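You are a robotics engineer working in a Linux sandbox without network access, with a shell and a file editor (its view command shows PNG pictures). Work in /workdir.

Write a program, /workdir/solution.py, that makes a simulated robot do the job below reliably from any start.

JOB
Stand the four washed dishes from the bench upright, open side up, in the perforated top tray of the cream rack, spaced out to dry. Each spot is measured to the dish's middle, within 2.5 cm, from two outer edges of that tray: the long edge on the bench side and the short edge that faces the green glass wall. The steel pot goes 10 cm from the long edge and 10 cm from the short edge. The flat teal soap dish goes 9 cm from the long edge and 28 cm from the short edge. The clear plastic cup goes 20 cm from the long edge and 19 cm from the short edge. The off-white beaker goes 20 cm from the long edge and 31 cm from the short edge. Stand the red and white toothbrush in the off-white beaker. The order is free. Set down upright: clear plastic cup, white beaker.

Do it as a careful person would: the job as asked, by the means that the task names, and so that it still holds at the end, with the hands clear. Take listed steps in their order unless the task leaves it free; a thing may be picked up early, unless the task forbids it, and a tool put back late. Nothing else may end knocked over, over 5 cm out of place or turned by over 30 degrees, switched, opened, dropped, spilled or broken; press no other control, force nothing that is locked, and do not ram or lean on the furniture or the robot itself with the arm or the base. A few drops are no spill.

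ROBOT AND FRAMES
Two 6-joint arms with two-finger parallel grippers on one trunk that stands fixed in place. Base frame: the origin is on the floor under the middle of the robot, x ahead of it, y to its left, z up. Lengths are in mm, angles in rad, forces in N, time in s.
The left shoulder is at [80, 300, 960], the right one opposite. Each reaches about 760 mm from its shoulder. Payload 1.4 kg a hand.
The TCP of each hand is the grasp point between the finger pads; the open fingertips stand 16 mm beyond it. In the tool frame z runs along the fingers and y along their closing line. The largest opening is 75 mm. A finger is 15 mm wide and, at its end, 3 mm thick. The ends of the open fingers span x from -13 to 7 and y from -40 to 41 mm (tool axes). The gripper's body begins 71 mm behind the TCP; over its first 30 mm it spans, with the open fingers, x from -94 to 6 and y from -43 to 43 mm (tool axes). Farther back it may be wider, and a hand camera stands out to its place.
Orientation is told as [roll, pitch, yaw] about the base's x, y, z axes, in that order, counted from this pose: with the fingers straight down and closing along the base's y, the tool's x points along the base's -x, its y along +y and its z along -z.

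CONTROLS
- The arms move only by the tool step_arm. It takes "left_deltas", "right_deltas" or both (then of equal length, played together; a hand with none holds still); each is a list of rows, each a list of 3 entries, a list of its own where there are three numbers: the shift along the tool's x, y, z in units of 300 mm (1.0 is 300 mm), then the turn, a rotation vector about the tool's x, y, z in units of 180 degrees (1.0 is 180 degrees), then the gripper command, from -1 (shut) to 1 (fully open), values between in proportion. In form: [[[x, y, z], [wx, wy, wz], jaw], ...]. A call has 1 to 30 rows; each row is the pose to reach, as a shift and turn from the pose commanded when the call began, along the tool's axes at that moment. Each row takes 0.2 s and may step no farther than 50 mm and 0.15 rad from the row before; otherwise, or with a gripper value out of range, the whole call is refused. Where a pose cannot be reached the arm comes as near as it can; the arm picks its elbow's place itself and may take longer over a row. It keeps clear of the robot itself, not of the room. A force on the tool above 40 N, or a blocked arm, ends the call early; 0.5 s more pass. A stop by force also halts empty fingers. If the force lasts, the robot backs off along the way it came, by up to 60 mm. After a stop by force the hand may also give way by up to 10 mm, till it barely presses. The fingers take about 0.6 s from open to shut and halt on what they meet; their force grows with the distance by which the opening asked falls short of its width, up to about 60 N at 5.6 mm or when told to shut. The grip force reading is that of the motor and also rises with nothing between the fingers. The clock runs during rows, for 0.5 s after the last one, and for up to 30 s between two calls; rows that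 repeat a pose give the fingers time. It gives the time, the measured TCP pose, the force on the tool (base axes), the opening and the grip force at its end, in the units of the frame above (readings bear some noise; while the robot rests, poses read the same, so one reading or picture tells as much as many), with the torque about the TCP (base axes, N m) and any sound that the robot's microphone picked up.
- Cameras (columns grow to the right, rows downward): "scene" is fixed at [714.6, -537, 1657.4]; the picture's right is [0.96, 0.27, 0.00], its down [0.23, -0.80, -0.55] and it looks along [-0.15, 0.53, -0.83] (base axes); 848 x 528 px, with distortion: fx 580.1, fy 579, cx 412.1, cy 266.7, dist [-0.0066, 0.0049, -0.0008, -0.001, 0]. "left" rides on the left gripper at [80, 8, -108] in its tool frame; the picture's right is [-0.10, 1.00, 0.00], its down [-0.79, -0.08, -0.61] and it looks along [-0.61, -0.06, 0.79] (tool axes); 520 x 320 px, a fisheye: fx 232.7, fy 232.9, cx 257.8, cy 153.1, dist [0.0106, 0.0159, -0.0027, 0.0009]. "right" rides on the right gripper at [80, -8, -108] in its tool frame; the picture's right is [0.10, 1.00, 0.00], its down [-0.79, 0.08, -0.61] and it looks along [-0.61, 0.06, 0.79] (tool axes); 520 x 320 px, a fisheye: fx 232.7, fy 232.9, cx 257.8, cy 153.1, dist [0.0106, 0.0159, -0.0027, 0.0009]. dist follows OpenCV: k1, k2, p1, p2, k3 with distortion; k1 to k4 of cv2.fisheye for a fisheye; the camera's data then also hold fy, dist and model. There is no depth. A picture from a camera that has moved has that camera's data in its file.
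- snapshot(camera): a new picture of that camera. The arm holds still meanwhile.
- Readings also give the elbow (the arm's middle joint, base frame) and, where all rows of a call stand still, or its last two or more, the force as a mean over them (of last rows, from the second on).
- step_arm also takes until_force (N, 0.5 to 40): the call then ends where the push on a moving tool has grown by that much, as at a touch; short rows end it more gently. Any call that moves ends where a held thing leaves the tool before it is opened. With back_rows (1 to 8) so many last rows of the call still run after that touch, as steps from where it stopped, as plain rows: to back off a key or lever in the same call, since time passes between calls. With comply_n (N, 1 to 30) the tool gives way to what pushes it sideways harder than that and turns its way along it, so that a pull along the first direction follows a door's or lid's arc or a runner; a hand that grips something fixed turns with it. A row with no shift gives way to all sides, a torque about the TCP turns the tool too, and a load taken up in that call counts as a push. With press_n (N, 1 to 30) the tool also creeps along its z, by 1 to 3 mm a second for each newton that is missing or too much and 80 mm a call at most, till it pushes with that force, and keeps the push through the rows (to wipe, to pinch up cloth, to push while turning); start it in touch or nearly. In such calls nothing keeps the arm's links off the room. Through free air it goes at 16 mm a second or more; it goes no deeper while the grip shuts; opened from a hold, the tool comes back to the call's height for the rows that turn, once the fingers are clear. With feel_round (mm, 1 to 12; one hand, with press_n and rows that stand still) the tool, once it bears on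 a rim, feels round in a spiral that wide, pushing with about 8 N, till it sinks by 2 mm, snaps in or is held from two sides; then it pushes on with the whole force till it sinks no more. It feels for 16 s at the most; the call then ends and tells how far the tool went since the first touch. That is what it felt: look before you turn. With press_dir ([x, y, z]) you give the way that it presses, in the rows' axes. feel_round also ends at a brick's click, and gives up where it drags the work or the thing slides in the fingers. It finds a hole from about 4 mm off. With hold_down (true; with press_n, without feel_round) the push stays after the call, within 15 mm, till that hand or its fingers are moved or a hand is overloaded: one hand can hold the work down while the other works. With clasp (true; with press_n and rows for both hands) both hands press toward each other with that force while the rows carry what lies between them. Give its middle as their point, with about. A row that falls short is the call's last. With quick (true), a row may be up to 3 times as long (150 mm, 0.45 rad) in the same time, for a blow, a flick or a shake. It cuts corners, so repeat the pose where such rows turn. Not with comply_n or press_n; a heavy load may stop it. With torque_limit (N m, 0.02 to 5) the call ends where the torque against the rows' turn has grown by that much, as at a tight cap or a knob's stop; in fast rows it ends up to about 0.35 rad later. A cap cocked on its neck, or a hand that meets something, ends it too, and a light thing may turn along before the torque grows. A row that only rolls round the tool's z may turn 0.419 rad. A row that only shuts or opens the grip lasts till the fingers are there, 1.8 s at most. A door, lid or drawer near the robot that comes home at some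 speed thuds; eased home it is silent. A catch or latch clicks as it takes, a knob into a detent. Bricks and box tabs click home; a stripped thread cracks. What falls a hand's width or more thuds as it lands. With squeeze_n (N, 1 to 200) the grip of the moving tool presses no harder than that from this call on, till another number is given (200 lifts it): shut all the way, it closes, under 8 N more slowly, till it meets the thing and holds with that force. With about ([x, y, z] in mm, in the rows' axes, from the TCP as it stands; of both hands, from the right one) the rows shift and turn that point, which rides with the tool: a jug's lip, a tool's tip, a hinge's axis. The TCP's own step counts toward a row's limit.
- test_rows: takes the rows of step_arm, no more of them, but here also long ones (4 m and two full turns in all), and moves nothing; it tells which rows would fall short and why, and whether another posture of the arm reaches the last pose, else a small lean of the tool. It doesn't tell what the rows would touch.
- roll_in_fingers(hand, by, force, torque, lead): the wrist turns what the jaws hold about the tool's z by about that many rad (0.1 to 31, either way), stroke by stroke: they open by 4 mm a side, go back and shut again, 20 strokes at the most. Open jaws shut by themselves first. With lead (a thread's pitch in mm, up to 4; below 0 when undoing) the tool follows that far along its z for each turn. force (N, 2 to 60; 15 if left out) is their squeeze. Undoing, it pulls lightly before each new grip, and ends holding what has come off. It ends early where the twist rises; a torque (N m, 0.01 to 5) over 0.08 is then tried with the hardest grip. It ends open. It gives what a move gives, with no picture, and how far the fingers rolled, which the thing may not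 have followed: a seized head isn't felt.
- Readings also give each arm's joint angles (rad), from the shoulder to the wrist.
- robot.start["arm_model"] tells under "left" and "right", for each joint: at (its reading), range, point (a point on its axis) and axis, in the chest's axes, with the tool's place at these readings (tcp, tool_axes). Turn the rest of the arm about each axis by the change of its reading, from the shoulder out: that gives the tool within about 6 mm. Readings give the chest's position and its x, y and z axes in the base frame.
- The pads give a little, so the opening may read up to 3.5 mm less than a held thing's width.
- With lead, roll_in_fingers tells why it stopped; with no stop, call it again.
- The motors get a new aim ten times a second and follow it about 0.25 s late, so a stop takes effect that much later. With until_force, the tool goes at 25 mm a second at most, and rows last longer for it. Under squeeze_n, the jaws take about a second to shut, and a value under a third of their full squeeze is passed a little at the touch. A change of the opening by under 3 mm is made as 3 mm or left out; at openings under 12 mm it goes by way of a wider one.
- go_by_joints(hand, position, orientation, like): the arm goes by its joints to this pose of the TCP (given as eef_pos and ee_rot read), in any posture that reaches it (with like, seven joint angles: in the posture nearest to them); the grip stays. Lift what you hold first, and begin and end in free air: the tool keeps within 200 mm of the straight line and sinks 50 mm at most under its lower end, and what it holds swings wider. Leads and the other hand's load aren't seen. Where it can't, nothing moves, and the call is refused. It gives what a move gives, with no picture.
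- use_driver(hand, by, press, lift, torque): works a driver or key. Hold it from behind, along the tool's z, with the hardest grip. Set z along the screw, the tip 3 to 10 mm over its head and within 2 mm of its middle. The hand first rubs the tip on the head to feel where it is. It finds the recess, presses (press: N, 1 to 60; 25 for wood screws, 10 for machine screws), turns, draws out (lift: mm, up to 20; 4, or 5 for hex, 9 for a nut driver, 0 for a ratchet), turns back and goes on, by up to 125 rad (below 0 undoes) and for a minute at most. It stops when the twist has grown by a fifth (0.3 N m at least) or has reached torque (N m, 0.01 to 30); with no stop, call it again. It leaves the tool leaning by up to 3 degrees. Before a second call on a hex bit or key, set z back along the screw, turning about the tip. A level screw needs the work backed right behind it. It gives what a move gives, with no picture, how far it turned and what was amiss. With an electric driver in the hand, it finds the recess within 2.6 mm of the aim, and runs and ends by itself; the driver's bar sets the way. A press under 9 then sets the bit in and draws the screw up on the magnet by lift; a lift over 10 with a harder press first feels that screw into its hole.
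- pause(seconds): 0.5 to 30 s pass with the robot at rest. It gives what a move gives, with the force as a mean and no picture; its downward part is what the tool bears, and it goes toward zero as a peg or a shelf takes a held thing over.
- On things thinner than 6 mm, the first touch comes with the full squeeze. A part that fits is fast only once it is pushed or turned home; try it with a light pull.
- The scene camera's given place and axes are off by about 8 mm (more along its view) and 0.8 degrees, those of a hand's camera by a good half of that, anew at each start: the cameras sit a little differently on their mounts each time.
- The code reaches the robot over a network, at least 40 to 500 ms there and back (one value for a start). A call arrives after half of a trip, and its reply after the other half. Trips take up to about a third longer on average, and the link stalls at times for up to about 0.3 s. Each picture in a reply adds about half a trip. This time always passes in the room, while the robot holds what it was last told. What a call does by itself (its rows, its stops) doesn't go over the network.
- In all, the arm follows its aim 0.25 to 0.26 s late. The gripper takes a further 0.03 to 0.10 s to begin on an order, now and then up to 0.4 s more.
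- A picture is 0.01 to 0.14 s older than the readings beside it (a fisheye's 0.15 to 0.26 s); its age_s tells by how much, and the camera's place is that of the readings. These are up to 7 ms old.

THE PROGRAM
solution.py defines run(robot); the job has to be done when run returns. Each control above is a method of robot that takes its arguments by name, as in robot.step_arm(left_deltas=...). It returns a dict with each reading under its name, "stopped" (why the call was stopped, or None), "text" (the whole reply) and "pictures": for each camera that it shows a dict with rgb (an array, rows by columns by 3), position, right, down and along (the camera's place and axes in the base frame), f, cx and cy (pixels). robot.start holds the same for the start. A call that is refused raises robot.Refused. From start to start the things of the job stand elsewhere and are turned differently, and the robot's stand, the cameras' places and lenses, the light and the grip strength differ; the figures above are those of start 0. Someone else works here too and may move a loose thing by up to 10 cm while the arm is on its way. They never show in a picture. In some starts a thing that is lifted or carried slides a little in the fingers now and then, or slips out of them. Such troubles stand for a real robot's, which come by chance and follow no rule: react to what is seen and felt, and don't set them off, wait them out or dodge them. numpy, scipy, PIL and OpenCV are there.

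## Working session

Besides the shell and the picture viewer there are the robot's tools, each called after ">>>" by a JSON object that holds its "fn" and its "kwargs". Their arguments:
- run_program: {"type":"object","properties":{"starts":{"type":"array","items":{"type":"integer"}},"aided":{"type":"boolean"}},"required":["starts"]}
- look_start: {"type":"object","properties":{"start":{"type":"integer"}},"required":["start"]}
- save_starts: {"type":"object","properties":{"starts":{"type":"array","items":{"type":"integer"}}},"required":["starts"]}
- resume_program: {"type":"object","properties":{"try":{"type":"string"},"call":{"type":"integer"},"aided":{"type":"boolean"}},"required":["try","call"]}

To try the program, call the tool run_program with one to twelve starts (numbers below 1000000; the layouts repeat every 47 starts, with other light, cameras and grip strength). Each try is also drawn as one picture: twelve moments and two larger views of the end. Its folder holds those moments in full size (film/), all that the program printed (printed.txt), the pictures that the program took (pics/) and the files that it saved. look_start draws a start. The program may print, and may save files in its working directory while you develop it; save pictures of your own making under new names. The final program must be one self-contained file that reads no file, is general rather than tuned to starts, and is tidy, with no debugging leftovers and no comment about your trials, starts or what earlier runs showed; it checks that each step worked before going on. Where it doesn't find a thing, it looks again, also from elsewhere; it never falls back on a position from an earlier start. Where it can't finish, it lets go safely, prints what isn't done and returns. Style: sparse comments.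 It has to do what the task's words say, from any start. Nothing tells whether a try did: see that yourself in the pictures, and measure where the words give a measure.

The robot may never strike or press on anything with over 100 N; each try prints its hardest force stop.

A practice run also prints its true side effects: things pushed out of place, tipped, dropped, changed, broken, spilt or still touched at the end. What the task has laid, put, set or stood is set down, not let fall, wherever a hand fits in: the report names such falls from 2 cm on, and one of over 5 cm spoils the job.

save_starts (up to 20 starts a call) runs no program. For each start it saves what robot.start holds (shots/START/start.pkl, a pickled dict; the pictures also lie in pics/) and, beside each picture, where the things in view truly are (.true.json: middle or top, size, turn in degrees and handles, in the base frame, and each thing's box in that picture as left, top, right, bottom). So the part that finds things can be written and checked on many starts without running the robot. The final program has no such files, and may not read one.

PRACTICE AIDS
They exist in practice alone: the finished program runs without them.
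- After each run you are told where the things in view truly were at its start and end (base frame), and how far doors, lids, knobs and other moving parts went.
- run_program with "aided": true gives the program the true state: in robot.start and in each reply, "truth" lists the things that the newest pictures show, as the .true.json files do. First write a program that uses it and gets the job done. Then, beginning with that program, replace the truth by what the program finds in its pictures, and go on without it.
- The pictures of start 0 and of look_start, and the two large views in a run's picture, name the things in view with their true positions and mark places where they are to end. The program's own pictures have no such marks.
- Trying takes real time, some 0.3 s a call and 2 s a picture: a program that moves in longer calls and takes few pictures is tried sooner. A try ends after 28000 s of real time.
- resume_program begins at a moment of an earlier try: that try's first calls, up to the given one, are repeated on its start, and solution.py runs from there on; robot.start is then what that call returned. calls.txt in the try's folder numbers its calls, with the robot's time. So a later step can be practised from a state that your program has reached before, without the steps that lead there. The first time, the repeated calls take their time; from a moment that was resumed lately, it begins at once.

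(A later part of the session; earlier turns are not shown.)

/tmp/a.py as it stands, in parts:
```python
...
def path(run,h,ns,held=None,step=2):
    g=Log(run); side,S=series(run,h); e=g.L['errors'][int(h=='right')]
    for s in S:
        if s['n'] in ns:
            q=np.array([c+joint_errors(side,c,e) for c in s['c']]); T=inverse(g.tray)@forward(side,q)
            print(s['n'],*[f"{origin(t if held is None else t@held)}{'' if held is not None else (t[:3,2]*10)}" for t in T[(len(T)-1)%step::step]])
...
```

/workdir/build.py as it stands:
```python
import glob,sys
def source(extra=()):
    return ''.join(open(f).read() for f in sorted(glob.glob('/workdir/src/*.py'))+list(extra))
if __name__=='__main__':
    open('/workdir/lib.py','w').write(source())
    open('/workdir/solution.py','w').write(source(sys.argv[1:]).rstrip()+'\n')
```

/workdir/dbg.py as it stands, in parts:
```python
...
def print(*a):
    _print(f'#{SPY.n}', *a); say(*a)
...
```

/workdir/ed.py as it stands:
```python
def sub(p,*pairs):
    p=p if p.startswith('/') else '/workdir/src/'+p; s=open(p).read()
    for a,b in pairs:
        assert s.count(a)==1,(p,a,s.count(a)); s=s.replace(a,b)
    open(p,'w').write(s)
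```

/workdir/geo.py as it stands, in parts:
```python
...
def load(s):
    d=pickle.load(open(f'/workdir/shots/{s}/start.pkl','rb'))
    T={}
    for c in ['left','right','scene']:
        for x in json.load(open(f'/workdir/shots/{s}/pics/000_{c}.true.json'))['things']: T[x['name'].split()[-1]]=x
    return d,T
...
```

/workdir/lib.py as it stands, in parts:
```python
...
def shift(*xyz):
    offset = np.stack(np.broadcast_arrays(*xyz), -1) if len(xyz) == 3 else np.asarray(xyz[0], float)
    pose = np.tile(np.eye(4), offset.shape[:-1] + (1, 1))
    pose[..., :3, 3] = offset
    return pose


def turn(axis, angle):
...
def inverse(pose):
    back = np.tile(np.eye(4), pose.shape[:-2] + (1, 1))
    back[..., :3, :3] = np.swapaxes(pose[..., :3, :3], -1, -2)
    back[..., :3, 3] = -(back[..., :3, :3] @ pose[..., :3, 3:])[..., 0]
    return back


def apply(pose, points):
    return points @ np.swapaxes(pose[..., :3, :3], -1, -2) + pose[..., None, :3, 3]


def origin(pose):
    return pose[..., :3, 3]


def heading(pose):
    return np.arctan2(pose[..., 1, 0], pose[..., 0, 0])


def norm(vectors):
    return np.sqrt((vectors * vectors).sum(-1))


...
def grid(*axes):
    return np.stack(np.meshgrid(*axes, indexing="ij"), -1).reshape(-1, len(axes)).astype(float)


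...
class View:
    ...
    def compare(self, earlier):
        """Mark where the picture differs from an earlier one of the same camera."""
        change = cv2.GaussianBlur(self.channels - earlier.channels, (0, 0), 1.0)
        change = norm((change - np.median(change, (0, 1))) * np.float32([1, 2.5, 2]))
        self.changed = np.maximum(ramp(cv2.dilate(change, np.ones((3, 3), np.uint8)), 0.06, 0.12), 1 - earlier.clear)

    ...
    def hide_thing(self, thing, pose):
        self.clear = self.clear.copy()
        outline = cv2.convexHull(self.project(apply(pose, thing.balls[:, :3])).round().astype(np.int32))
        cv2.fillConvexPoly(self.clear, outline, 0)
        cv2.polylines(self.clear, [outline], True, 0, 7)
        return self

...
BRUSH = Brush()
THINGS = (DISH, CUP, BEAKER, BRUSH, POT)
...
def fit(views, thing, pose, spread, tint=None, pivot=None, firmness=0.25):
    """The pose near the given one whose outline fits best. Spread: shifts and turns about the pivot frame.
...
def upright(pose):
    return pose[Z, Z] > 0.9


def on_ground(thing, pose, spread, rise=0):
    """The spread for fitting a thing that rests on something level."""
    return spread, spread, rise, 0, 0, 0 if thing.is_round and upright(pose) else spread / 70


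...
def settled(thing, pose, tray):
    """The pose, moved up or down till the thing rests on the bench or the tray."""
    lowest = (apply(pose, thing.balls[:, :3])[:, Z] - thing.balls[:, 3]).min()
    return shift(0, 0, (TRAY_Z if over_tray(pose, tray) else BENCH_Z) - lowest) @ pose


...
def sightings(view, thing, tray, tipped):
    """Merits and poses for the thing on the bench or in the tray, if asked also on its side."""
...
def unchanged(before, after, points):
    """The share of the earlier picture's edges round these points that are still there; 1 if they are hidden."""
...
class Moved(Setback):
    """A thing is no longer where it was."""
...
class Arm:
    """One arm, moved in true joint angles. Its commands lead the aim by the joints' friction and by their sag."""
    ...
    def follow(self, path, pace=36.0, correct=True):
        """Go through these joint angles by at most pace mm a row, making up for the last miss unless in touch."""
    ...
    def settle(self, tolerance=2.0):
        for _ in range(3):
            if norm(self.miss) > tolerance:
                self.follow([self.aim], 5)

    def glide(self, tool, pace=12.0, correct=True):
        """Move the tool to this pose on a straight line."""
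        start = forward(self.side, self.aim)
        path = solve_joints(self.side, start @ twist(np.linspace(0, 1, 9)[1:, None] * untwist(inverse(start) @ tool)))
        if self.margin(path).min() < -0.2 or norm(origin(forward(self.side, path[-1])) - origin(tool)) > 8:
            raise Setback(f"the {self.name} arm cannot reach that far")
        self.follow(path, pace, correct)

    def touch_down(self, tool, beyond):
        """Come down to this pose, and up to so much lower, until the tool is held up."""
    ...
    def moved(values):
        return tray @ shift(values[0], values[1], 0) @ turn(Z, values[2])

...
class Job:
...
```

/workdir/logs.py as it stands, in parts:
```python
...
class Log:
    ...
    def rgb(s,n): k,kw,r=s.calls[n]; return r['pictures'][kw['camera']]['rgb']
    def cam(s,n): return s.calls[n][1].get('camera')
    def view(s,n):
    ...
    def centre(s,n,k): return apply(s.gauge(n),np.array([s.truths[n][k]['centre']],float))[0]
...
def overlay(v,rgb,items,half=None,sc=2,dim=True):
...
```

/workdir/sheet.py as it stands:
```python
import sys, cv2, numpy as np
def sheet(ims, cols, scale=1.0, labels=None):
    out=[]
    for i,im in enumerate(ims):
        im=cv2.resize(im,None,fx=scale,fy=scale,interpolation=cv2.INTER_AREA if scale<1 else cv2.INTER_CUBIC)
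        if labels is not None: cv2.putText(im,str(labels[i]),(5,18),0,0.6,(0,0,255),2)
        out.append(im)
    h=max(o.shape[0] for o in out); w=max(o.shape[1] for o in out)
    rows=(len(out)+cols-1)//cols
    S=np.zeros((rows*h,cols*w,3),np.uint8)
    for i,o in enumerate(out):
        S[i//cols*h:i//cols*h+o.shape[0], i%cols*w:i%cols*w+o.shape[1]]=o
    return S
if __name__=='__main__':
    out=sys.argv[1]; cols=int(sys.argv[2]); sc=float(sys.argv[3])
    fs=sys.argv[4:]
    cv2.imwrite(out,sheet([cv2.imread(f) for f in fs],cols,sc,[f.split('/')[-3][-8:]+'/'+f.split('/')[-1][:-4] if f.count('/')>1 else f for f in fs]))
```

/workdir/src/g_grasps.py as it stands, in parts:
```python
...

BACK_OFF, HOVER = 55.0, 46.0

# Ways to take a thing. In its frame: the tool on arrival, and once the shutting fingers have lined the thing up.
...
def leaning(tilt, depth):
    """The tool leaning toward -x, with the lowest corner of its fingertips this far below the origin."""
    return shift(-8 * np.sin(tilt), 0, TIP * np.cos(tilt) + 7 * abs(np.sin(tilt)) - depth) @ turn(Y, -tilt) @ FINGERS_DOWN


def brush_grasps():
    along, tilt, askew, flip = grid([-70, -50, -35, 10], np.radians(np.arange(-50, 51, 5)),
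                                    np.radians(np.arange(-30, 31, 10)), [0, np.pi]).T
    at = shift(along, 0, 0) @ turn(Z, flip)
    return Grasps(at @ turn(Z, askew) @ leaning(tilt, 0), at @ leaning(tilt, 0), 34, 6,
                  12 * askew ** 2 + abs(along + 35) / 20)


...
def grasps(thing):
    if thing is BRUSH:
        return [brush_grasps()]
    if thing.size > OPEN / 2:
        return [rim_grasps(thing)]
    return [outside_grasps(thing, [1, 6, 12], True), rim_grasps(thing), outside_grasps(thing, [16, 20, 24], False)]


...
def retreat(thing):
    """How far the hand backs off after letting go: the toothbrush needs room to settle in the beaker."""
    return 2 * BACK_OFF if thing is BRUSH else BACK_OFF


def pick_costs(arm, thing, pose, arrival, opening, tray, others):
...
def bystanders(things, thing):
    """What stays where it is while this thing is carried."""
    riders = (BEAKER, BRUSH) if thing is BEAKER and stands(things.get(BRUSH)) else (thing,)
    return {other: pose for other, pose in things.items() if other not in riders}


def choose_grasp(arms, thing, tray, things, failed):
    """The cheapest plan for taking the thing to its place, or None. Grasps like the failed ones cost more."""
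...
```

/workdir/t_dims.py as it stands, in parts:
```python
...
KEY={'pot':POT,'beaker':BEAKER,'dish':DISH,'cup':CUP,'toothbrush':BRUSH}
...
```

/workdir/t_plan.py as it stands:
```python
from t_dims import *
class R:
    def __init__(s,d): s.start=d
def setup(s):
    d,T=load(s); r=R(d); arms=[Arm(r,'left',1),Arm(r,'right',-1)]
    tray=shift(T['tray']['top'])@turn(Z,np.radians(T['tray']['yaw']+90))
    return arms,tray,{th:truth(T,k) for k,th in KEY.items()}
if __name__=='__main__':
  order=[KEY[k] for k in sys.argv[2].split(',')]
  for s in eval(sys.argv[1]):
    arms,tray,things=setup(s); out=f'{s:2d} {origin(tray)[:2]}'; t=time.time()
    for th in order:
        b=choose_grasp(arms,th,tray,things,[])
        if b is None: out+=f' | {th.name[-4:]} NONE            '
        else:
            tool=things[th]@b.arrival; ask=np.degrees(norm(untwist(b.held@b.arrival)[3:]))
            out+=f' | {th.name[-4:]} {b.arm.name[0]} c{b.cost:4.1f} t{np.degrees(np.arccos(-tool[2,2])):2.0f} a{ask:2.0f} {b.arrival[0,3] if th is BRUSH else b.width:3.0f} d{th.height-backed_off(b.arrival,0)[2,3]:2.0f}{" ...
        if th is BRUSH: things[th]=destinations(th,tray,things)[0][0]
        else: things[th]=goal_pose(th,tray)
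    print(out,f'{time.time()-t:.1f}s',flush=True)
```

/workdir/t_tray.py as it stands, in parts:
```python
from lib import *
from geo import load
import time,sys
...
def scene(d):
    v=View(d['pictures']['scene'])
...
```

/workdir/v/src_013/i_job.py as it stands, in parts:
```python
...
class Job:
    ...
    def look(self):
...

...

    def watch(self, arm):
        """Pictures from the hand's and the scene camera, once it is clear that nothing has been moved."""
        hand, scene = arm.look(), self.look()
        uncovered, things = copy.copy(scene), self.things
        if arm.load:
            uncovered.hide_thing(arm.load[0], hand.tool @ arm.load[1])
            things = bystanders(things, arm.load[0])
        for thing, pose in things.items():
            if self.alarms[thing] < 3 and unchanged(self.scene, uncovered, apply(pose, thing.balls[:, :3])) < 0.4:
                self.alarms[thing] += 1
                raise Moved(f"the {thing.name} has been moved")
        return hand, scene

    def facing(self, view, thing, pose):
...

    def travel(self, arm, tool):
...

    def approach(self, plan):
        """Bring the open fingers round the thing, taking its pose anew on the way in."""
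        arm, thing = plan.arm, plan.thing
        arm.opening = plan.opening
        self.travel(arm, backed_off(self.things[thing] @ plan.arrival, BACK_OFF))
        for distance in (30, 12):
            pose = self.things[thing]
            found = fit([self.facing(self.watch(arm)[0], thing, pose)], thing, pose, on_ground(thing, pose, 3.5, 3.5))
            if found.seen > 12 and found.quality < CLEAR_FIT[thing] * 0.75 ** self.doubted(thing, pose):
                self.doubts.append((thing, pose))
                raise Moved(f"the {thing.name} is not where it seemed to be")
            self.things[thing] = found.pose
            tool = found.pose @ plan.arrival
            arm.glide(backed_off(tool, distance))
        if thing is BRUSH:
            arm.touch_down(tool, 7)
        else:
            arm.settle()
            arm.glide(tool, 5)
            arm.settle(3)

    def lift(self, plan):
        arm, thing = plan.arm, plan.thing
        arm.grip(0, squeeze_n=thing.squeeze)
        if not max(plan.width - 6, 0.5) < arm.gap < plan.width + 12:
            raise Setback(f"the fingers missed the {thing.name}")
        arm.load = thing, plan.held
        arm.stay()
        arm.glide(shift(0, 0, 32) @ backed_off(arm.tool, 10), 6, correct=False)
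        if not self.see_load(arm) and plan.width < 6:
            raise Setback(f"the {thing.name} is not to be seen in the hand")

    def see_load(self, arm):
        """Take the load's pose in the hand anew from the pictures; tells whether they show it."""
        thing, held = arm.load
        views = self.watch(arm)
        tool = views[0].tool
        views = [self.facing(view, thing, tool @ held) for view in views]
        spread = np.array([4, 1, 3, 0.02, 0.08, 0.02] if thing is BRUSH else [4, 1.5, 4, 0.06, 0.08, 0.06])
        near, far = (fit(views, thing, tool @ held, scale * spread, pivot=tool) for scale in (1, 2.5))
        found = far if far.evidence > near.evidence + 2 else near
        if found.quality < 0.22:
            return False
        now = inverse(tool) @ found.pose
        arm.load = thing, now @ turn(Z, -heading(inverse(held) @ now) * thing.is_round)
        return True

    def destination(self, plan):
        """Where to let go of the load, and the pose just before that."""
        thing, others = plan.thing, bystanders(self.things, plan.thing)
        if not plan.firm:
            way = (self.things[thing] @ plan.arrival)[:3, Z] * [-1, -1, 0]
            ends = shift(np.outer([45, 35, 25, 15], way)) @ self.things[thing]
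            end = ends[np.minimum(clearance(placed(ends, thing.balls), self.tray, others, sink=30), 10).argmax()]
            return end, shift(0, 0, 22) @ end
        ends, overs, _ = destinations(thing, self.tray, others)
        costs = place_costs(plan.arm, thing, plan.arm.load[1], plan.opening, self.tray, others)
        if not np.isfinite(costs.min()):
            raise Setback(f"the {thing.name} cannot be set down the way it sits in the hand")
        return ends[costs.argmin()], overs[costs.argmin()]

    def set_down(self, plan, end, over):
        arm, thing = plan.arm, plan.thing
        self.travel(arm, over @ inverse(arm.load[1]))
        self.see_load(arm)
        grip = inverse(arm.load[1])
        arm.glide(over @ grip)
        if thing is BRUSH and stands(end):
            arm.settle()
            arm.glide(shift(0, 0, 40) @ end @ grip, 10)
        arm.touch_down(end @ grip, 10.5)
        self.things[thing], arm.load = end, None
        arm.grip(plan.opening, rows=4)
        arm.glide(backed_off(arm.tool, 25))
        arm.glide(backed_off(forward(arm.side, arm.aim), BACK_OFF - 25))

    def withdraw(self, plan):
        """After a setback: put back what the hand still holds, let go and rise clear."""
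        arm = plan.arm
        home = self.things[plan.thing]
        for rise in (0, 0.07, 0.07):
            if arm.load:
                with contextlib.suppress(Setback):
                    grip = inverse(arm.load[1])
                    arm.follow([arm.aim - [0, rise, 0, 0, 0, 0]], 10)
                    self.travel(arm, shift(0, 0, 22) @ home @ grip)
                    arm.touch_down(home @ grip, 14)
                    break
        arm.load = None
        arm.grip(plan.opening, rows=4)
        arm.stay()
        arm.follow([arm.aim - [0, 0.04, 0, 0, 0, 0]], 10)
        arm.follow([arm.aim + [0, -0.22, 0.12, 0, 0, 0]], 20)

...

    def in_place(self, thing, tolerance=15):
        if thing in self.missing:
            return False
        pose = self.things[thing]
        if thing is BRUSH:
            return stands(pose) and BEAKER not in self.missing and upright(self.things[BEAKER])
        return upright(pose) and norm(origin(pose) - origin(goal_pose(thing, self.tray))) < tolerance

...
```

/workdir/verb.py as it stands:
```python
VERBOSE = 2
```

```bash
cd /workdir && python3 - <<'EOF'
from ed import sub
sub('i_job.py',('''    def watch(self, arm):
        """Pictures from the hand's and the scene camera, once it is clear that nothing has been moved."""
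        hand, scene = arm.look(), self.look()
        uncovered, things = copy.copy(scene), self.things
        if arm.load:
            uncovered.hide_thing(arm.load[0], hand.tool @ arm.load[1])
            things = bystanders(things, arm.load[0])
        for thing, pose in things.items():
            if self.alarms[thing] < 3 and unchanged(self.scene, uncovered, apply(pose, thing.balls[:, :3])) < 0.4:
                self.alarms[thing] += 1
                raise Moved(f"the {thing.name} has been moved")
        return hand, scene
''','''    def watch(self, arm, scene):
        """Make sure in this scene picture that the things are still where they were."""
        things = self.things
        if arm.load:
            scene.hide_thing(arm.load[0], arm.tool @ arm.load[1])
            things = bystanders(things, arm.load[0])
        for thing, pose in things.items():
            watched = thing not in self.missing and self.alarms[thing] < 3
            if watched and unchanged(self.scene, scene, apply(pose, thing.balls[:, :3])) < 0.4:
                self.alarms[thing] += 1
                self.missing.append(thing)
                raise Moved(f"the {thing.name} has been moved")
'''),
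('''            pose = self.things[thing]
            found = fit([self.facing(self.watch(arm)[0], thing, pose)], thing, pose, on_ground(thing, pose, 3.5, 3.5))
''','''            pose, view = self.things[thing], arm.look()
            self.watch(arm, self.look())
            found = fit([self.facing(view, thing, pose)], thing, pose, on_ground(thing, pose, 3.5, 3.5))
'''),
('''6, correct=False)
        if not self.see_load''','''6, correct=False)
        arm.settle(8)
        if not self.see_load'''),
('''        views = self.watch(arm)
        tool = views[0].tool
        views = [self.facing(view, thing, tool @ held) for view in views]
''','''        hand, scene = arm.look(), self.look()
        tool = hand.tool
        views = [self.facing(view, thing, tool @ held) for view in (hand, scene)]
'''),
('''        if found.quality < 0.22:
            return False
        now = inverse(tool) @ found.pose
        arm.load = thing, now @ turn(Z, -heading(inverse(held) @ now) * thing.is_round)
        return True
''','''        shown = found.quality > 0.22
        if shown:
            now = inverse(tool) @ found.pose
            arm.load = thing, now @ turn(Z, -heading(inverse(held) @ now) * thing.is_round)
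        self.watch(arm, scene)
        return shown
'''),
('''            return end, shift(0, 0, 22) @ end
''','''            return end, shift(0, 0, LIFT) @ end
'''),
('''arm.glide(shift(0, 0, 32) @ backed_off''','''arm.glide(shift(0, 0, LIFT) @ backed_off'''),
('''BACK_OFF - 25))
''','''retreat(thing) - 25), 16)
'''),
('''        arm = plan.arm
        home = self.things[plan.thing]
        for rise in (0, 0.07, 0.07):
            if arm.load:
                with contextlib.suppress(Setback):
                    grip = inverse(arm.load[1])
                    arm.follow([arm.aim - [0, rise, 0, 0, 0, 0]], 10)
                    self.travel(arm, shift(0, 0, 22) @ home @ grip)
                    arm.touch_down(home @ grip, 14)
                    break
''','''        arm, thing = plan.arm, plan.thing
        for attempts_left in (2, 1, 0):
            if arm.load:
                with contextlib.suppress(Setback):
                    arm.follow([arm.aim - [0, 0.05, 0, 0, 0, 0]], 10)
                    self.see_load(arm)
                    end = self.things[thing] if attempts_left else settled(thing, arm.tool @ arm.load[1], self.tray)
                    self.set_down(plan, end, shift(0, 0, LIFT) @ end)
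'''))
sub('g_grasps.py',("BACK_OFF, HOVER = 55.0, 46.0\n","BACK_OFF, LIFT, HOVER = 55.0, 32.0, 46.0\n"),
('''def brush_grasps():
    along, tilt, askew, flip = grid([-70, -50, -35, 10], ''','''def brush_grasps(opening):
    along, tilt, askew, flip = grid([-70, -50, -35, -15, 10], '''),
('''at @ leaning(tilt, 0), 34, 6,
                  12 * askew ** 2 + abs(along + 35) / 20)''','''at @ leaning(tilt, 0), opening, 6,
                  12 * askew ** 2 + abs(along + 35) / 20 + (34 - opening) / 3)'''),
("return [brush_grasps()]","return [brush_grasps(34), brush_grasps(20)]"))
EOF
python3 build.py; grep -E "SURVEY|PLAN" runs/013_start52/dbg.txt | tail -4; python3 - <<'EOF'
import sys; sys.path.insert(0,'/workdir')
from logs import *
import t_plan
g=Log('013_start52'); st=g.L['state']; n=max(st); things={KEY[k]:p for k,p in st[n].items()}
arms=[Arm(t_plan.R(g.L['start']),'left',1),Arm(t_plan.R(g.L['start']),'right',-1)]
for a,e in zip(arms,g.L['errors']): a.errors=e
p=inverse(g.tray)@things[BRUSH]; print(origin(p),np.degrees(heading(p)))
print(choose_grasp(arms,BRUSH,g.tray,things,[]))
others={k:v for k,v in things.items() if k is not BRUSH}
for ways in grasps(BRUSH):
  for arm in arms:
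    c=pick_costs(arm,BRUSH,things[BRUSH],ways.arrival,ways.opening,g.tray,others); print(ways.opening,arm.name,np.isfinite(c).sum(),c.min(), origin(ways.arrival[c.argmin()]))
EOF
```

```text
#172 PLAN toothbrush None
#172 PLAN steel pot ('right', 'cost 2.9 tilt 30 askew 0', [-41.0, 52.0, 41.0])
#202 SURVEY [('dish', [44.0, 87.0, 0.0], 'err [-1.1 -2.2  0.5] tilt 0/0'), ('beaker', [-64.0, 118.0, 0.0], 'err [-0.1 -0.3 -0.8] tilt 0/0'), ('pot', [33.0, -91.0, 0.0], 'err [ 0.9  0.3 -0.2] tilt 0/0'), ('cup', [-67.0, 0.0, 0.0], 'err [-0.6  0.1  0.2] tilt 0/0'), ('toothbrush', [-25.0, 47.0, 0.0], 'err [ 2.2 -3.4 -4. ] tilt 91/90')]
#202 PLAN toothbrush None
[-25.37  47.08   0.  ] -84.753001860595
None
34 left 0 inf [-64.69  -3.06  15.97]
34 right 0 inf [-64.69  -3.06  15.97]
20 left 0 inf [-64.69  -3.06  15.97]
20 right 0 inf [-64.69  -3.06  15.97]
```

```bash
cd /workdir && sed -n '/^#1[2-6][0-9] /p' runs/013_start148/dbg.txt | grep -v send | cut -c1-330 | head -40; cat t_find.py
```

```text
#120 unchanged -0.04 [49.0, 89.0, 8.0]
#120 the soap dish has been moved
#135 down [  1.5  -2.6 -13. ]
#136 grip 75.0 gap 74.9 F 0.1 miss [ 0.5 -1.  -2. ]
#140 locate beaker  stayed 0.03 False
#142 locate beaker hand stayed 0.06 False
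#145 locate beaker hand stayed 0.14 True
#146 SURVEY [('dish', [37.0, 106.0, 0.0], 'err [0.1 1.3 0.5] tilt 0/0'), ('beaker', [262.0, 91.0, -20.0], 'err [-17.2  -5.7  13.2] tilt 87/0'), ('pot', [285.0, -210.0, -20.0], 'err [-2.7 -0.2 -0.2] tilt 0/0'), ('toothbrush', [277.0, 1.0, -20.0], 'err [2.3 0.9 0. ] tilt 90/90'), ('cup', [-69.0, -6.0, 0.0], 'err [-1.4 -1.1  0.2] t
#146 PLAN soap dish ('right', 'cost 1.6 tilt 22 askew 0', [-42.0, -7.0, 23.0])
#150 unchanged 0.68 [-69.0, -6.0, 35.0]
#150 fit 1 soap dish q 0.61 seen 29 ev 14.1 moved [-3.4 -1.2  3.9  0.   0.   0.6] err [-3.1 -0.3  4.4] tilt 0/0
#153 unchanged 0.68 [-69.0, -6.0, 35.0]
#153 fit 1 soap dish q 0.59 seen 28 ev 13.2 moved [ 1.1 -1.4 -0.3  0.   0.  -1.1] err [-1.8 -1.6  4.2] tilt 0/0
#158 grip 0 gap 1.9 F 59.3 miss [ 2.3  1.8 -0.4]
#161 fit 2 soap dish q 0.62 seen 33 ev 16.5 moved [ 2.4  1.2  2.5  1.6 -5.7  1. ] err [-0.7 -0.6  2.8] tilt 5/6
#161 fit 2 soap dish q 0.63 seen 33 ev 16.6 moved [ 2.7  1.4  2.   1.6 -6.4  1. ] err [-0.5 -0.4  2.3] tilt 5/6
#165 fit 2 soap dish q 0.63 seen 32 ev 16.5 moved [ 0.9  0.9 -1.5  0.5 -0.6  0.2] err [0.2 0.1 0.2] tilt 1/1
#165 fit 2 soap dish q 0.64 seen 32 ev 16.6 moved [ 1.1  1.2 -1.9  0.7 -0.8  0.4] err [ 0.4  0.3 -0.2] tilt 1/1
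from t_surv import *
def job_for(v,tr):
    j=Job.__new__(Job); j.tray=tr; j.things={}; j.missing=list(THINGS); j.doubts=[]; j.lost=set(); return j
REC=[]
_s=lib_sightings=None
import lib
inner=lib.sightings
def spy(view,thing,tray,tipped):
    r=inner(view,thing,tray,tipped); REC.append((thing,r)); return r
lib.sightings=spy
if __name__=='__main__':
  R=collections.defaultdict(list); t0=time.time()
  for s in eval(sys.argv[1]):
    (s,v,tr,T),=prep([s]); v.changed=0; j=job_for(v,tr); REC.clear(); j.find(v)
    for th,r in REC:
        k=[a for a in KEY if KEY[a] is th][0]; c=np.array(T[k]['centre']); vis=v.sees(apply(truth(T,k),th.balls[:,:3])).mean()
        good=max([m for m,q in r if norm(mid(th,q)-c)<8]+[0]); bad=max([m for m,q in r if norm(mid(th,q)-c)>=8]+[0]); far=max([m for m,q in r if norm(mid(th,q)-c)>=60]+[0])
        if vis>.8: R[k,'true'].append((good,s)); R[k,'lead'].append((good-bad,s))
        elif bad>max(good,FOUND): print('hidden & false',s,k,round(vis,2),round(good,2),round(bad,2))
        R[k,'far'].append((-far,s))
  for key in sorted(R):
    a=sorted(R[key]); print(*key,len(a),f'median {a[len(a)//2][0]:.2f}',' '.join(f'{m:.2f}({n})' for m,n in a[:5]))
  print(time.time()-t0)
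```

```bash
cd /workdir && cat > t_tip.py <<'EOF'
from logs import *
import t_plan
def job_at(g,n,prev):
    j=Job.__new__(Job); j.tray=g.tray; j.things={KEY[k]:p for k,p in g.L['state'][prev].items()} if 'state' in g.L else {}; j.missing=list(THINGS); j.doubts=[]; j.lost=set(); return j
def first_scene(g):
    ns=[n for n in g.calls if g.cam(n)=='scene']; return g.view(ns[0])
if __name__=='__main__':
  ims=[];lab=[]
  for run,n,k in [('013_start148',140,'beaker'),('013_start148',142,'beaker'),('013_start148',145,'beaker'),('011_start60',183,'beaker')]:
    g=Log(run); v=g.view(n); th=KEY[k]
    if not v.fisheye: v.compare(first_scene(g))
    t=time.time(); R=sightings(v,th,g.tray,True); c=g.centre(n,k)
    R.sort(key=lambda r:-r[0])
    print(run,n,g.truths[n][k]['tilt'],[(round(m,2),'up' if upright(p) else 'side',round(norm(apply(p,th.anchor[None])[0]-c))) for m,p in R[:6]],round(time.time()-t,1))
    if R: ims.append(overlay(v,g.rgb(n),[(th,p) for m,p in R[:2]],(80,70),3,dim=False)); lab.append(f'{run} {n}')
  cv2.imwrite('v/a.png',sheet(ims,2,labels=lab))
EOF
python3 t_tip.py
```

```text
013_start148 140 87 [(np.float64(0.22), 'side', 2), (np.float64(0.2), 'side', 3), (np.float64(0.17), 'side', 374), (np.float64(0.17), 'up', 273), (np.float64(0.17), 'side', 20), (np.float64(0.17), 'up', 282)] 1.6
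013_start148 142 87 [(np.float64(0.23), 'side', 25), (np.float64(0.22), 'side', 6), (np.float64(0.18), 'up', 18), (np.float64(0.18), 'side', 13), (np.float64(0.18), 'side', 194), (np.float64(0.17), 'side', 194)] 1.1
013_start148 145 87 [(np.float64(0.27), 'up', 22), (np.float64(0.26), 'side', 305), (np.float64(0.23), 'up', 266), (np.float64(0.23), 'side', 376), (np.float64(0.22), 'side', 281), (np.float64(0.22), 'side', 281)] 4.5
011_start60 183 87 [(np.float64(0.3), 'side', 239), (np.float64(0.26), 'side', 280), (np.float64(0.25), 'up', 56), (np.float64(0.25), 'up', 209), (np.float64(0.23), 'side', 35), (np.float64(0.22), 'up', 172)] 2.8
```

View /workdir/v/a.png

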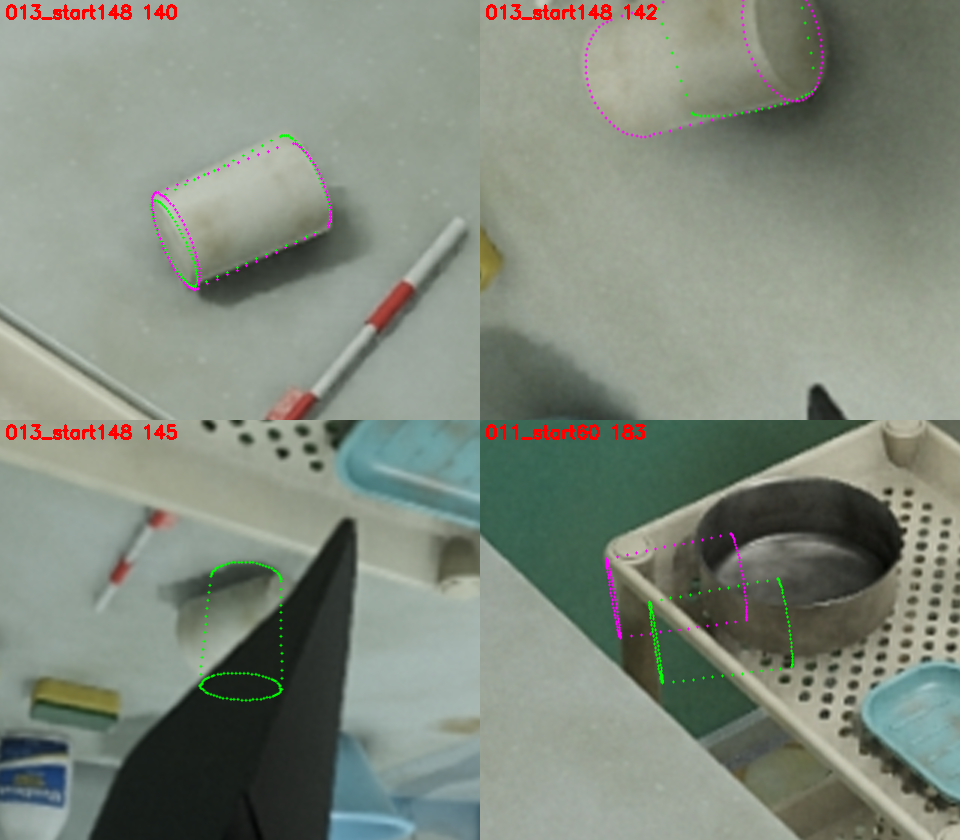

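```bash
cd /workdir && cat t_fake.py | head -70; cat t_id.py | head -30
```

```text
from t_plan import *
for s in (0,8,34,17):
    arms,tray,things=setup(s)
    for a in arms:
        t=time.time(); V=np.array(list(itertools.islice(viewpoints(a,tray),8))); print(s,a.name,time.time()-t, origin(forward(a.side,V)).round().tolist())
        a.read_aim=np.array([a.side*.9,-.1,1.75,1.1,0,0])
        for q in V[:4]:
            t=time.time(); p=route(a,q,tray,UNSEEN); a.read_aim=q; print('   ',time.time()-t, arm_balls(a.side,p,75)[...,2].min().round(),end='')
        print()
print(origin(forward(1,np.array([(s,*r,0,0) for s in (.6,.9,1.2) for r in ((-0.1, 1.75, 1.1), (-0.5, 2.15, 0.9))]))))
from t_tray import *
import pickle
from sheet import sheet
np.set_printoptions(precision=2)
def pose_of(d,h):
    p=shift(d[h+'_eef_pos']); p[:3,:3]=Rotation.from_euler('xyz',d[h+'_ee_rot']).as_matrix(); return p@FINGERS_DOWN
def jac(side,q):
    T=forward(side,q); D=forward(side,q+1e-5*np.eye(6))
    return np.c_[(origin(D)-origin(T))/1000,Rotation.from_matrix(D[:,:3,:3]@T[:3,:3].T).as_rotvec()].T/1e-5
def series(run,h):
    L=pickle.load(open(f'runs/{run}/log.pkl','rb')); side=1 if h=='left' else -1
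    cmd=pose_of(L['start'],h); out=[]
    for n,k,kw,r in L['log']:
        if k!='step_arm' or h+'_deltas' not in kw: continue
        rows=np.array([np.r_[np.array(a)*300,np.array(b)*np.pi] for a,b,_ in kw[h+'_deltas']])
        P=cmd@twist(rows); cmd=P[-1]; q=q_of(side,r[h+'_joint angles'])
        out.append(dict(n=n,P=P,c=solve_joints(side,P),q=q,qp=solve_joints(side,pose_of(r,h)),tau=jac(side,q).T@np.r_[r[h+'_wrist_force'],r[h+'_moment']],gap=r[h+'_finger_gap'],t=r['time_s']))
    return side,out
def scat(x,y,c,xr,yr,title,W=230):
    im=np.full((W,W,3),255,np.uint8)
    cv2.line(im,(W//2,0),(W//2,W),(200,200,200)); cv2.line(im,(0,W//2),(W,W//2),(200,200,200))
    for a,b,k in zip(x,y,c): cv2.circle(im,(int(W/2*(1+np.clip(a/xr,-.98,.98))),int(W/2*(1-np.clip(b/yr,-.98,.98)))),2,(int(255*k),0,int(255*(1-k))),-1)
    cv2.putText(im,f'{title} x{xr} y{yr}',(2,12),0,.4,(0,0,0)); cv2.rectangle(im,(0,0),(W-1,W-1),(0,0,0)); return im
if __name__=='__main__':
    ims=[]
    for k,h in enumerate(['left','right']):
        side,S=series(sys.argv[1],h)
        e=np.degrees([s['c'][-1]-s['q'] for s in S]); tau=np.array([s['tau'] for s in S]); el=np.clip(np.array([s['q'][2] for s in S])-.5,0,1)
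        print('qp-q',np.degrees([s['qp']-s['q'] for s in S]).std(0))
        dq=np.degrees(np.diff([S[0]['q']]+[s['q'] for s in S],axis=0))
```

```bash
cd /workdir && python3 build.py verb.py dbg.py && python3 -m py_compile solution.py && python3 -m pyflakes lib.py 2>&1 | head -3
```

```text
python3.13: No module named pyflakes
```

>>> {"fn": "run_program", "kwargs": {"starts": [1005,1052], "aided": true}}

```text
start 1005: the program ran to its end; ended at 365 s after 203 calls; force stops 0; side effects: none; picture: runs/014_start1005/film.png
truly, at the start (base frame, mm): steel pot middle [678.0, -260.0, 826.0], turned -90.0 degrees; top rack tray top [390.0, -50.0, 820.0], turned -90.0 degrees; soap dish middle [747.0, 241.0, 808.0], turned -90.0 degrees; clear dosing cup middle [647.0, -110.0, 835.0], turned -90.0 degrees; white beaker middle [668.0, 53.0, 843.0], turned 103.0 degrees; old toothbrush middle [665.0, -47.0, 805.0], turned -90.0 degrees; yellow bench drawer middle [754.0, -347.0, 669.0], slid to 0.0 (shut 0.0, open 330.0); green bench drawer middle [754.0, 200.0, 669.0], slid to 0.0 (shut 0.0, open 330.0)
truly, at the end (base frame, mm): steel pot middle [425.0, -141.0, 846.0], turned -32.0 degrees; top rack tray top [390.0, -50.0, 820.0], turned -90.0 degrees; soap dish middle [438.0, 36.0, 828.0], turned -87.0 degrees; clear dosing cup middle [321.0, -50.0, 855.0], turned -92.0 degrees; white beaker middle [328.0, 68.0, 863.0], turned 22.0 degrees; old toothbrush middle [342.0, 49.0, 903.0], turned 81.0 degrees; frosted sliding door middle [61.0, -777.0, 1021.0], slid to 650.0 (shut 0.0, open 650.0)
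truly, parts that move: yellow bench drawer slides from 0 (shut) to 330 (open) mm: 0 at the start, 0 to 0 on the way, 0 at the end; green bench drawer slides from 0 (shut) to 330 (open) mm: 0 at the start, 0 to 0 on the way, 0 at the end; frosted sliding door slides from 0 (shut) to 650 (open) mm: 650 at the start, 650 to 650 on the way, 650 at the end
#68 the clear cup has been moved
#203 Everything is in place.
#203 time 406 cpu 43

start 1052: the program ran to its end; ended at 278 s after 181 calls; force stops 0; side effects: none; picture: runs/014_start1052/film.png
truly, at the start (base frame, mm): steel pot middle [678.0, -260.0, 826.0], turned -90.0 degrees; top rack tray top [390.0, -50.0, 820.0], turned -90.0 degrees; soap dish middle [747.0, 241.0, 808.0], turned -90.0 degrees; clear dosing cup middle [647.0, -110.0, 835.0], turned -90.0 degrees; white beaker middle [668.0, 53.0, 843.0], turned 103.0 degrees; old toothbrush middle [665.0, -47.0, 805.0], turned -90.0 degrees; yellow bench drawer middle [754.0, -347.0, 669.0], slid to 0.0 (shut 0.0, open 330.0); green bench drawer middle [754.0, 200.0, 669.0], slid to 0.0 (shut 0.0, open 330.0)
truly, at the end (base frame, mm): steel pot middle [427.0, -137.0, 846.0], turned -32.0 degrees; top rack tray top [390.0, -50.0, 820.0], turned -90.0 degrees; soap dish middle [437.0, 35.0, 828.0], turned -91.0 degrees; clear dosing cup middle [323.0, -53.0, 855.0], turned -71.0 degrees; white beaker middle [335.0, 64.0, 863.0], turned 92.0 degrees; old toothbrush middle [345.0, 42.0, 902.0], turned 76.0 degrees; frosted sliding door middle [61.0, -777.0, 1021.0], slid to 650.0 (shut 0.0, open 650.0)
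truly, parts that move: yellow bench drawer slides from 0 (shut) to 330 (open) mm: 0 at the start, 0 to 0 on the way, 0 at the end; green bench drawer slides from 0 (shut) to 330 (open) mm: 0 at the start, 0 to 0 on the way, 0 at the end; frosted sliding door slides from 0 (shut) to 650 (open) mm: 650 at the start, 650 to 650 on the way, 650 at the end
#181 Everything is in place.
#181 time 326 cpu 41
```

```bash
cd /workdir && ls runs/014_start1052 runs/014_start1052/film | head -40; sed -n '/^#\(8[5-9]\|9[0-9]\|1[0-4][0-9]\) /p' runs/014_start1052/dbg.txt | cut -c1-260 | grep -v "^#[0-9]* *send.*xx"
```

```text
runs/014_start1052:
calls.txt
dbg.txt
film
film.png
log.pkl
pics
printed.txt
solution.py

runs/014_start1052/film:
00_0s.png
01_36s.png
02_63s.png
03_80s.png
04_109s.png
05_119s.png
06_148s.png
07_166s.png
08_208s.png
09_247s.png
10_262s.png
11_278s.png
#85    send 1 miss [0.5 0.5 0.4] F [0.4, 1.9, 1.4] gap 57.4
#85 down [1.3 1.7 3.9]
#86    send 4 miss [0.5 0.5 0.3] F [0.2, 0.0, 0.8] gap 74.9
#86 grip 75.0 gap 74.9 F 0.0 miss [0.5 0.5 0.3]
#87    send 3 miss [1.  0.8 0.7] F [3.8, 3.5, -0.3] gap 74.9
#88    send 2 miss [-1.7 -0.1 -0.1] F [0.2, 1.6, -0.9] gap 74.9
#89    send 15 miss [-0.9  0.1 -1.1] F [1.2, -0.1, 0.6] gap 74.9
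#90 SURVEY [('dish', [46.0, 84.0, 0.0], 'err [-0.8 -1.3  0.5] tilt 0/0'), ('beaker', [278.0, 103.0, -20.0], 'err [ 0.4 -0.4 -0.8] tilt 0/0'), ('pot', [288.0, -210.0, -20.0], 'err [-0.1  0.4 -0.2] tilt 0/0'), ('toothbrush', [275.0, -1.0, -20.0], 'err [-0.  -0.9
#90 PLAN beaker ('left', 'cost 0.7 tilt 45 askew 0', [-1.0, 0.0, 54.0])
#91    send 12 miss [-0.4  2.2  2.6] F [-9.3, 0.6, -2.9] gap 74.9
#92    send 6 miss [-0.9  0.5 -0.8] F [-6.7, 2.6, 0.4] gap 74.9
#94 fit 1 beaker q 0.46 seen 29 ev 9.7 moved [ 1.3 -0.8 -1.9  0.   0.   0. ] err [ 1.7 -1.2 -2.7] tilt 0/0
#95    send 3 miss [2.3 1.  1.7] F [-14.4, 4.2, -1.1] gap 74.9
#97 fit 1 beaker q 0.47 seen 29 ev 9.9 moved [3.3 1.6 2.  0.  0.  0. ] err [ 5.   0.4 -0.7] tilt 0/0
#98    send 2 miss [-0.1  0.1  0.5] F [-1.9, 1.9, -0.2] gap 74.9
#99    send 3 miss [ 0.  -1.1 -0.4] F [-13.0, 4.8, -1.2] gap 74.9
#100    send 1 miss [-2.8  0.6 -7.7] F [-8.0, 3.5, -0.3] gap 58.1
#100 grip 0 gap 58.1 F 15.3 miss [-2.8  0.6 -7.7]
#101    send 9 miss [-1.5  0.9 -5.4] F [7.5, -1.3, -2.3] gap 57.8
#103 fit 2 beaker q 0.31 seen 18 ev 3.2 moved [ 1.4 -1.6 -3.4 -0.5 -1.6  0.9] err [  9.2   5.6 -12. ] tilt 1/0
#103 fit 2 beaker q 0.46 seen 19 ev 6.6 moved [ 4.3 -2.4 11.5  0.3 -1.4  2.5] err [12.8  3.9  2.7] tilt 1/1
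#104    send 13 miss [-1.8  1.1 -0.2] F [5.2, -2.3, 1.4] gap 57.8
#105    send 5 miss [-0.7 -0.3  0.1] F [4.8, -0.8, 0.2] gap 57.8
#107 fit 2 beaker q 0.38 seen 24 ev 6.0 moved [ 1.7 -1.5  0.4  1.  -0.5 -0.5] err [-1.4  0.3  0.5] tilt 1/1
#107 fit 2 beaker q 0.38 seen 24 ev 6.0 moved [ 1.4 -1.6  0.5 -0.6 -0.2  3.4] err [-1.2  1.4  0.7] tilt 1/1
#108    send 1 miss [-0.  -1.9  0.9] F [2.0, -2.1, -1.3] gap 57.8
#109    send 6 miss [-0.8  0.7  1. ] F [-1.3, 0.9, 2.4] gap 57.8
#110    send 2 miss [ 0.7 -0.8  2.2] F [-1.1, 0.4, 2.7] gap 57.8
#111    send 1 miss [ 3.3 -2.8  5.9] F [0.4, 0.0, 3.5] gap 57.8
#112    send 1 miss [ 0.6 -0.6  0.6] F [0.7, -2.1, 1.2] gap 57.8
#112 down [ 3.8 -3.3  2.9]
#113    send 4 miss [ 0.6 -0.6  0.5] F [0.3, -0.7, 1.3] gap 74.9
#113 grip 75.0 gap 74.9 F 0.0 miss [ 0.6 -0.6  0.5]
#114    send 3 miss [ 1.7 -1.2  2.3] F [3.2, -4.3, -1.3] gap 74.9
#115    send 2 miss [ 1.1 -1.2  2.9] F [2.9, -3.9, -0.3] gap 74.9
#116    send 17 miss [-1.4  0.3 -0.4] F [-3.1, -3.5, -4.1] gap 74.9
#117 SURVEY [('dish', [46.0, 84.0, 0.0], 'err [-0.8 -1.3  0.5] tilt 0/0'), ('beaker', [-61.0, 115.0, 0.0], 'err [-1.9  0.6 -0.8] tilt 0/0'), ('pot', [288.0, -209.0, -20.0], 'err [-0.1  0.5 -0.2] tilt 0/0'), ('toothbrush', [275.0, -1.0, -20.0], 'err [-0.2 -1.  
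#117 PLAN toothbrush ('right', 'cost 3.6 tilt 40 askew 0', [-40.0, 0.0, 17.0])
#118    send 12 miss [-2.9 -1.7  2.1] F [-4.9, -1.1, 0.0] gap 33.0
#119    send 6 miss [ 1.2 -0.1  0.5] F [-6.6, -3.3, 0.2] gap 33.0
#121 fit 1 toothbrush q 0.43 seen 12 ev 3.9 moved [1.3 1.6 1.3 0.  0.  0.3] err [1.1 0.6 1.3] tilt 90/90
#122    send 3 miss [ 1.5 -0.4  0.7] F [-7.4, -2.0, 1.3] gap 33.0
#124 fit 1 toothbrush q 0.47 seen 9 ev 3.6 moved [ 0.6 -3.4 -0.6  0.   0.   0.4] err [ 1.6 -2.7  0.6] tilt 90/90
#125    send 2 miss [3.4 1.7 1.5] F [-2.6, -1.2, 0.0] gap 33.0
#126    send 2 miss [2.9 0.5 0.5] F [-10.9, -5.3, 0.1] gap 33.0
#127    send 1 miss [1.  0.5 0.8] F [2.5, 1.6, 0.3] gap 33.0
#128    send 4 miss [-1.4 -0.1 -2.4] F [2.9, 1.9, 2.5] gap 33.0
#129    send 1 miss [-1.3 -0.   0.7] F [5.1, 3.4, 5.2] gap 33.0
#130    send 1 miss [-1.3 -0.6  3.8] F [3.7, 2.5, 5.5] gap 33.0
#131    send 1 miss [-0.  -0.2  0.4] F [-3.2, 0.0, 2.7] gap 33.0
#131 down [-1.4 -0.8 -3. ]
#132    send 1 miss [-0.  -0.1  0.3] F [0.2, 0.9, 1.7] gap 6.3
#132 grip 0 gap 6.3 F 30.2 miss [-0.  -0.1  0.3]
#133    send 11 miss [-1.8 -1.6 -4.1] F [-1.3, -1.1, -2.9] gap 6.3
#135 fit 2 toothbrush q 0.55 seen 14 ev 6.3 moved [ 0.9  0.2  1.9  0.3  0.9 -0.7] err [-0.3  0.1  0.8] tilt 89/88
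#135 fit 2 toothbrush q 0.55 seen 14 ev 6.4 moved [ 1.1  0.2  1.7 -0.1  1.  -0.9] err [-0.1  0.   0.6] tilt 89/88
#136    send 27 miss [-0.6 -0.3 -0.6] F [0.8, 2.7, -0.3] gap 6.3
#137    send 13 miss [ 0.3 -0.5  0.3] F [1.1, 4.5, 1.5] gap 6.3
#139 fit 2 toothbrush q 0.49 seen 15 ev 5.7 moved [ 4.9  0.  -1.3 -0.1 -0.2 -0.5] err [-1.7  2.7 -1.6] tilt 7/7
#139 fit 2 toothbrush q 0.49 seen 15 ev 5.7 moved [ 5.6 -0.4 -1.6 -0.8 -0.2 -0.8] err [-1.3  3.  -2.4] tilt 7/8
#140    send 1 miss [-0.7 -1.5  0.3] F [-0.2, -6.2, -3.3] gap 6.3
#141    send 8 miss [-0.9 -1.8  2.1] F [0.6, 1.5, 2.1] gap 6.3
#142    send 5 miss [-0.8 -0.3 -0.6] F [0.0, 0.0, 1.4] gap 6.3
#143    send 2 miss [-0.4  0.  -0.9] F [-0.7, -0.8, 2.1] gap 6.3
#144    send 1 miss [0.1 0.1 2.3] F [0.6, 1.4, 2.5] gap 6.3
#145    send 1 miss [0.4 0.3 5.5] F [-0.7, -0.1, 3.7] gap 6.3
#146    send 1 miss [ 0.2 -0.1  0.4] F [0.3, 0.5, 1.9] gap 6.3
#146 down [ 0.6  0.1 -1.2]
#147    send 4 miss [-0.2 -0.1 -0.2] F [0.3, -0.1, 0.8] gap 34.3
#147 grip 34 gap 34.3 F 0.1 miss [-0.2 -0.1 -0.2]
#148    send 3 miss [-0.6  0.2 -0.9] F [0.4, 1.2, -1.4] gap 34.3
#149    send 6 miss [-0.6  1.1  0.7] F [1.8, -6.2, -1.4] gap 34.3
```

```bash
cd /workdir && python3 - <<'EOF'
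from ed import sub
sub('i_job.py',("tolerance=15","tolerance=18"))
EOF
python3 build.py verb.py dbg.py; python3 -c "
print([47*(30+i)+l for i,l in enumerate([4,9,21,23,25,28,31,33,42,46])])"
```

```text
[1414, 1466, 1525, 1574, 1623, 1673, 1723, 1772, 1828, 1879]
```

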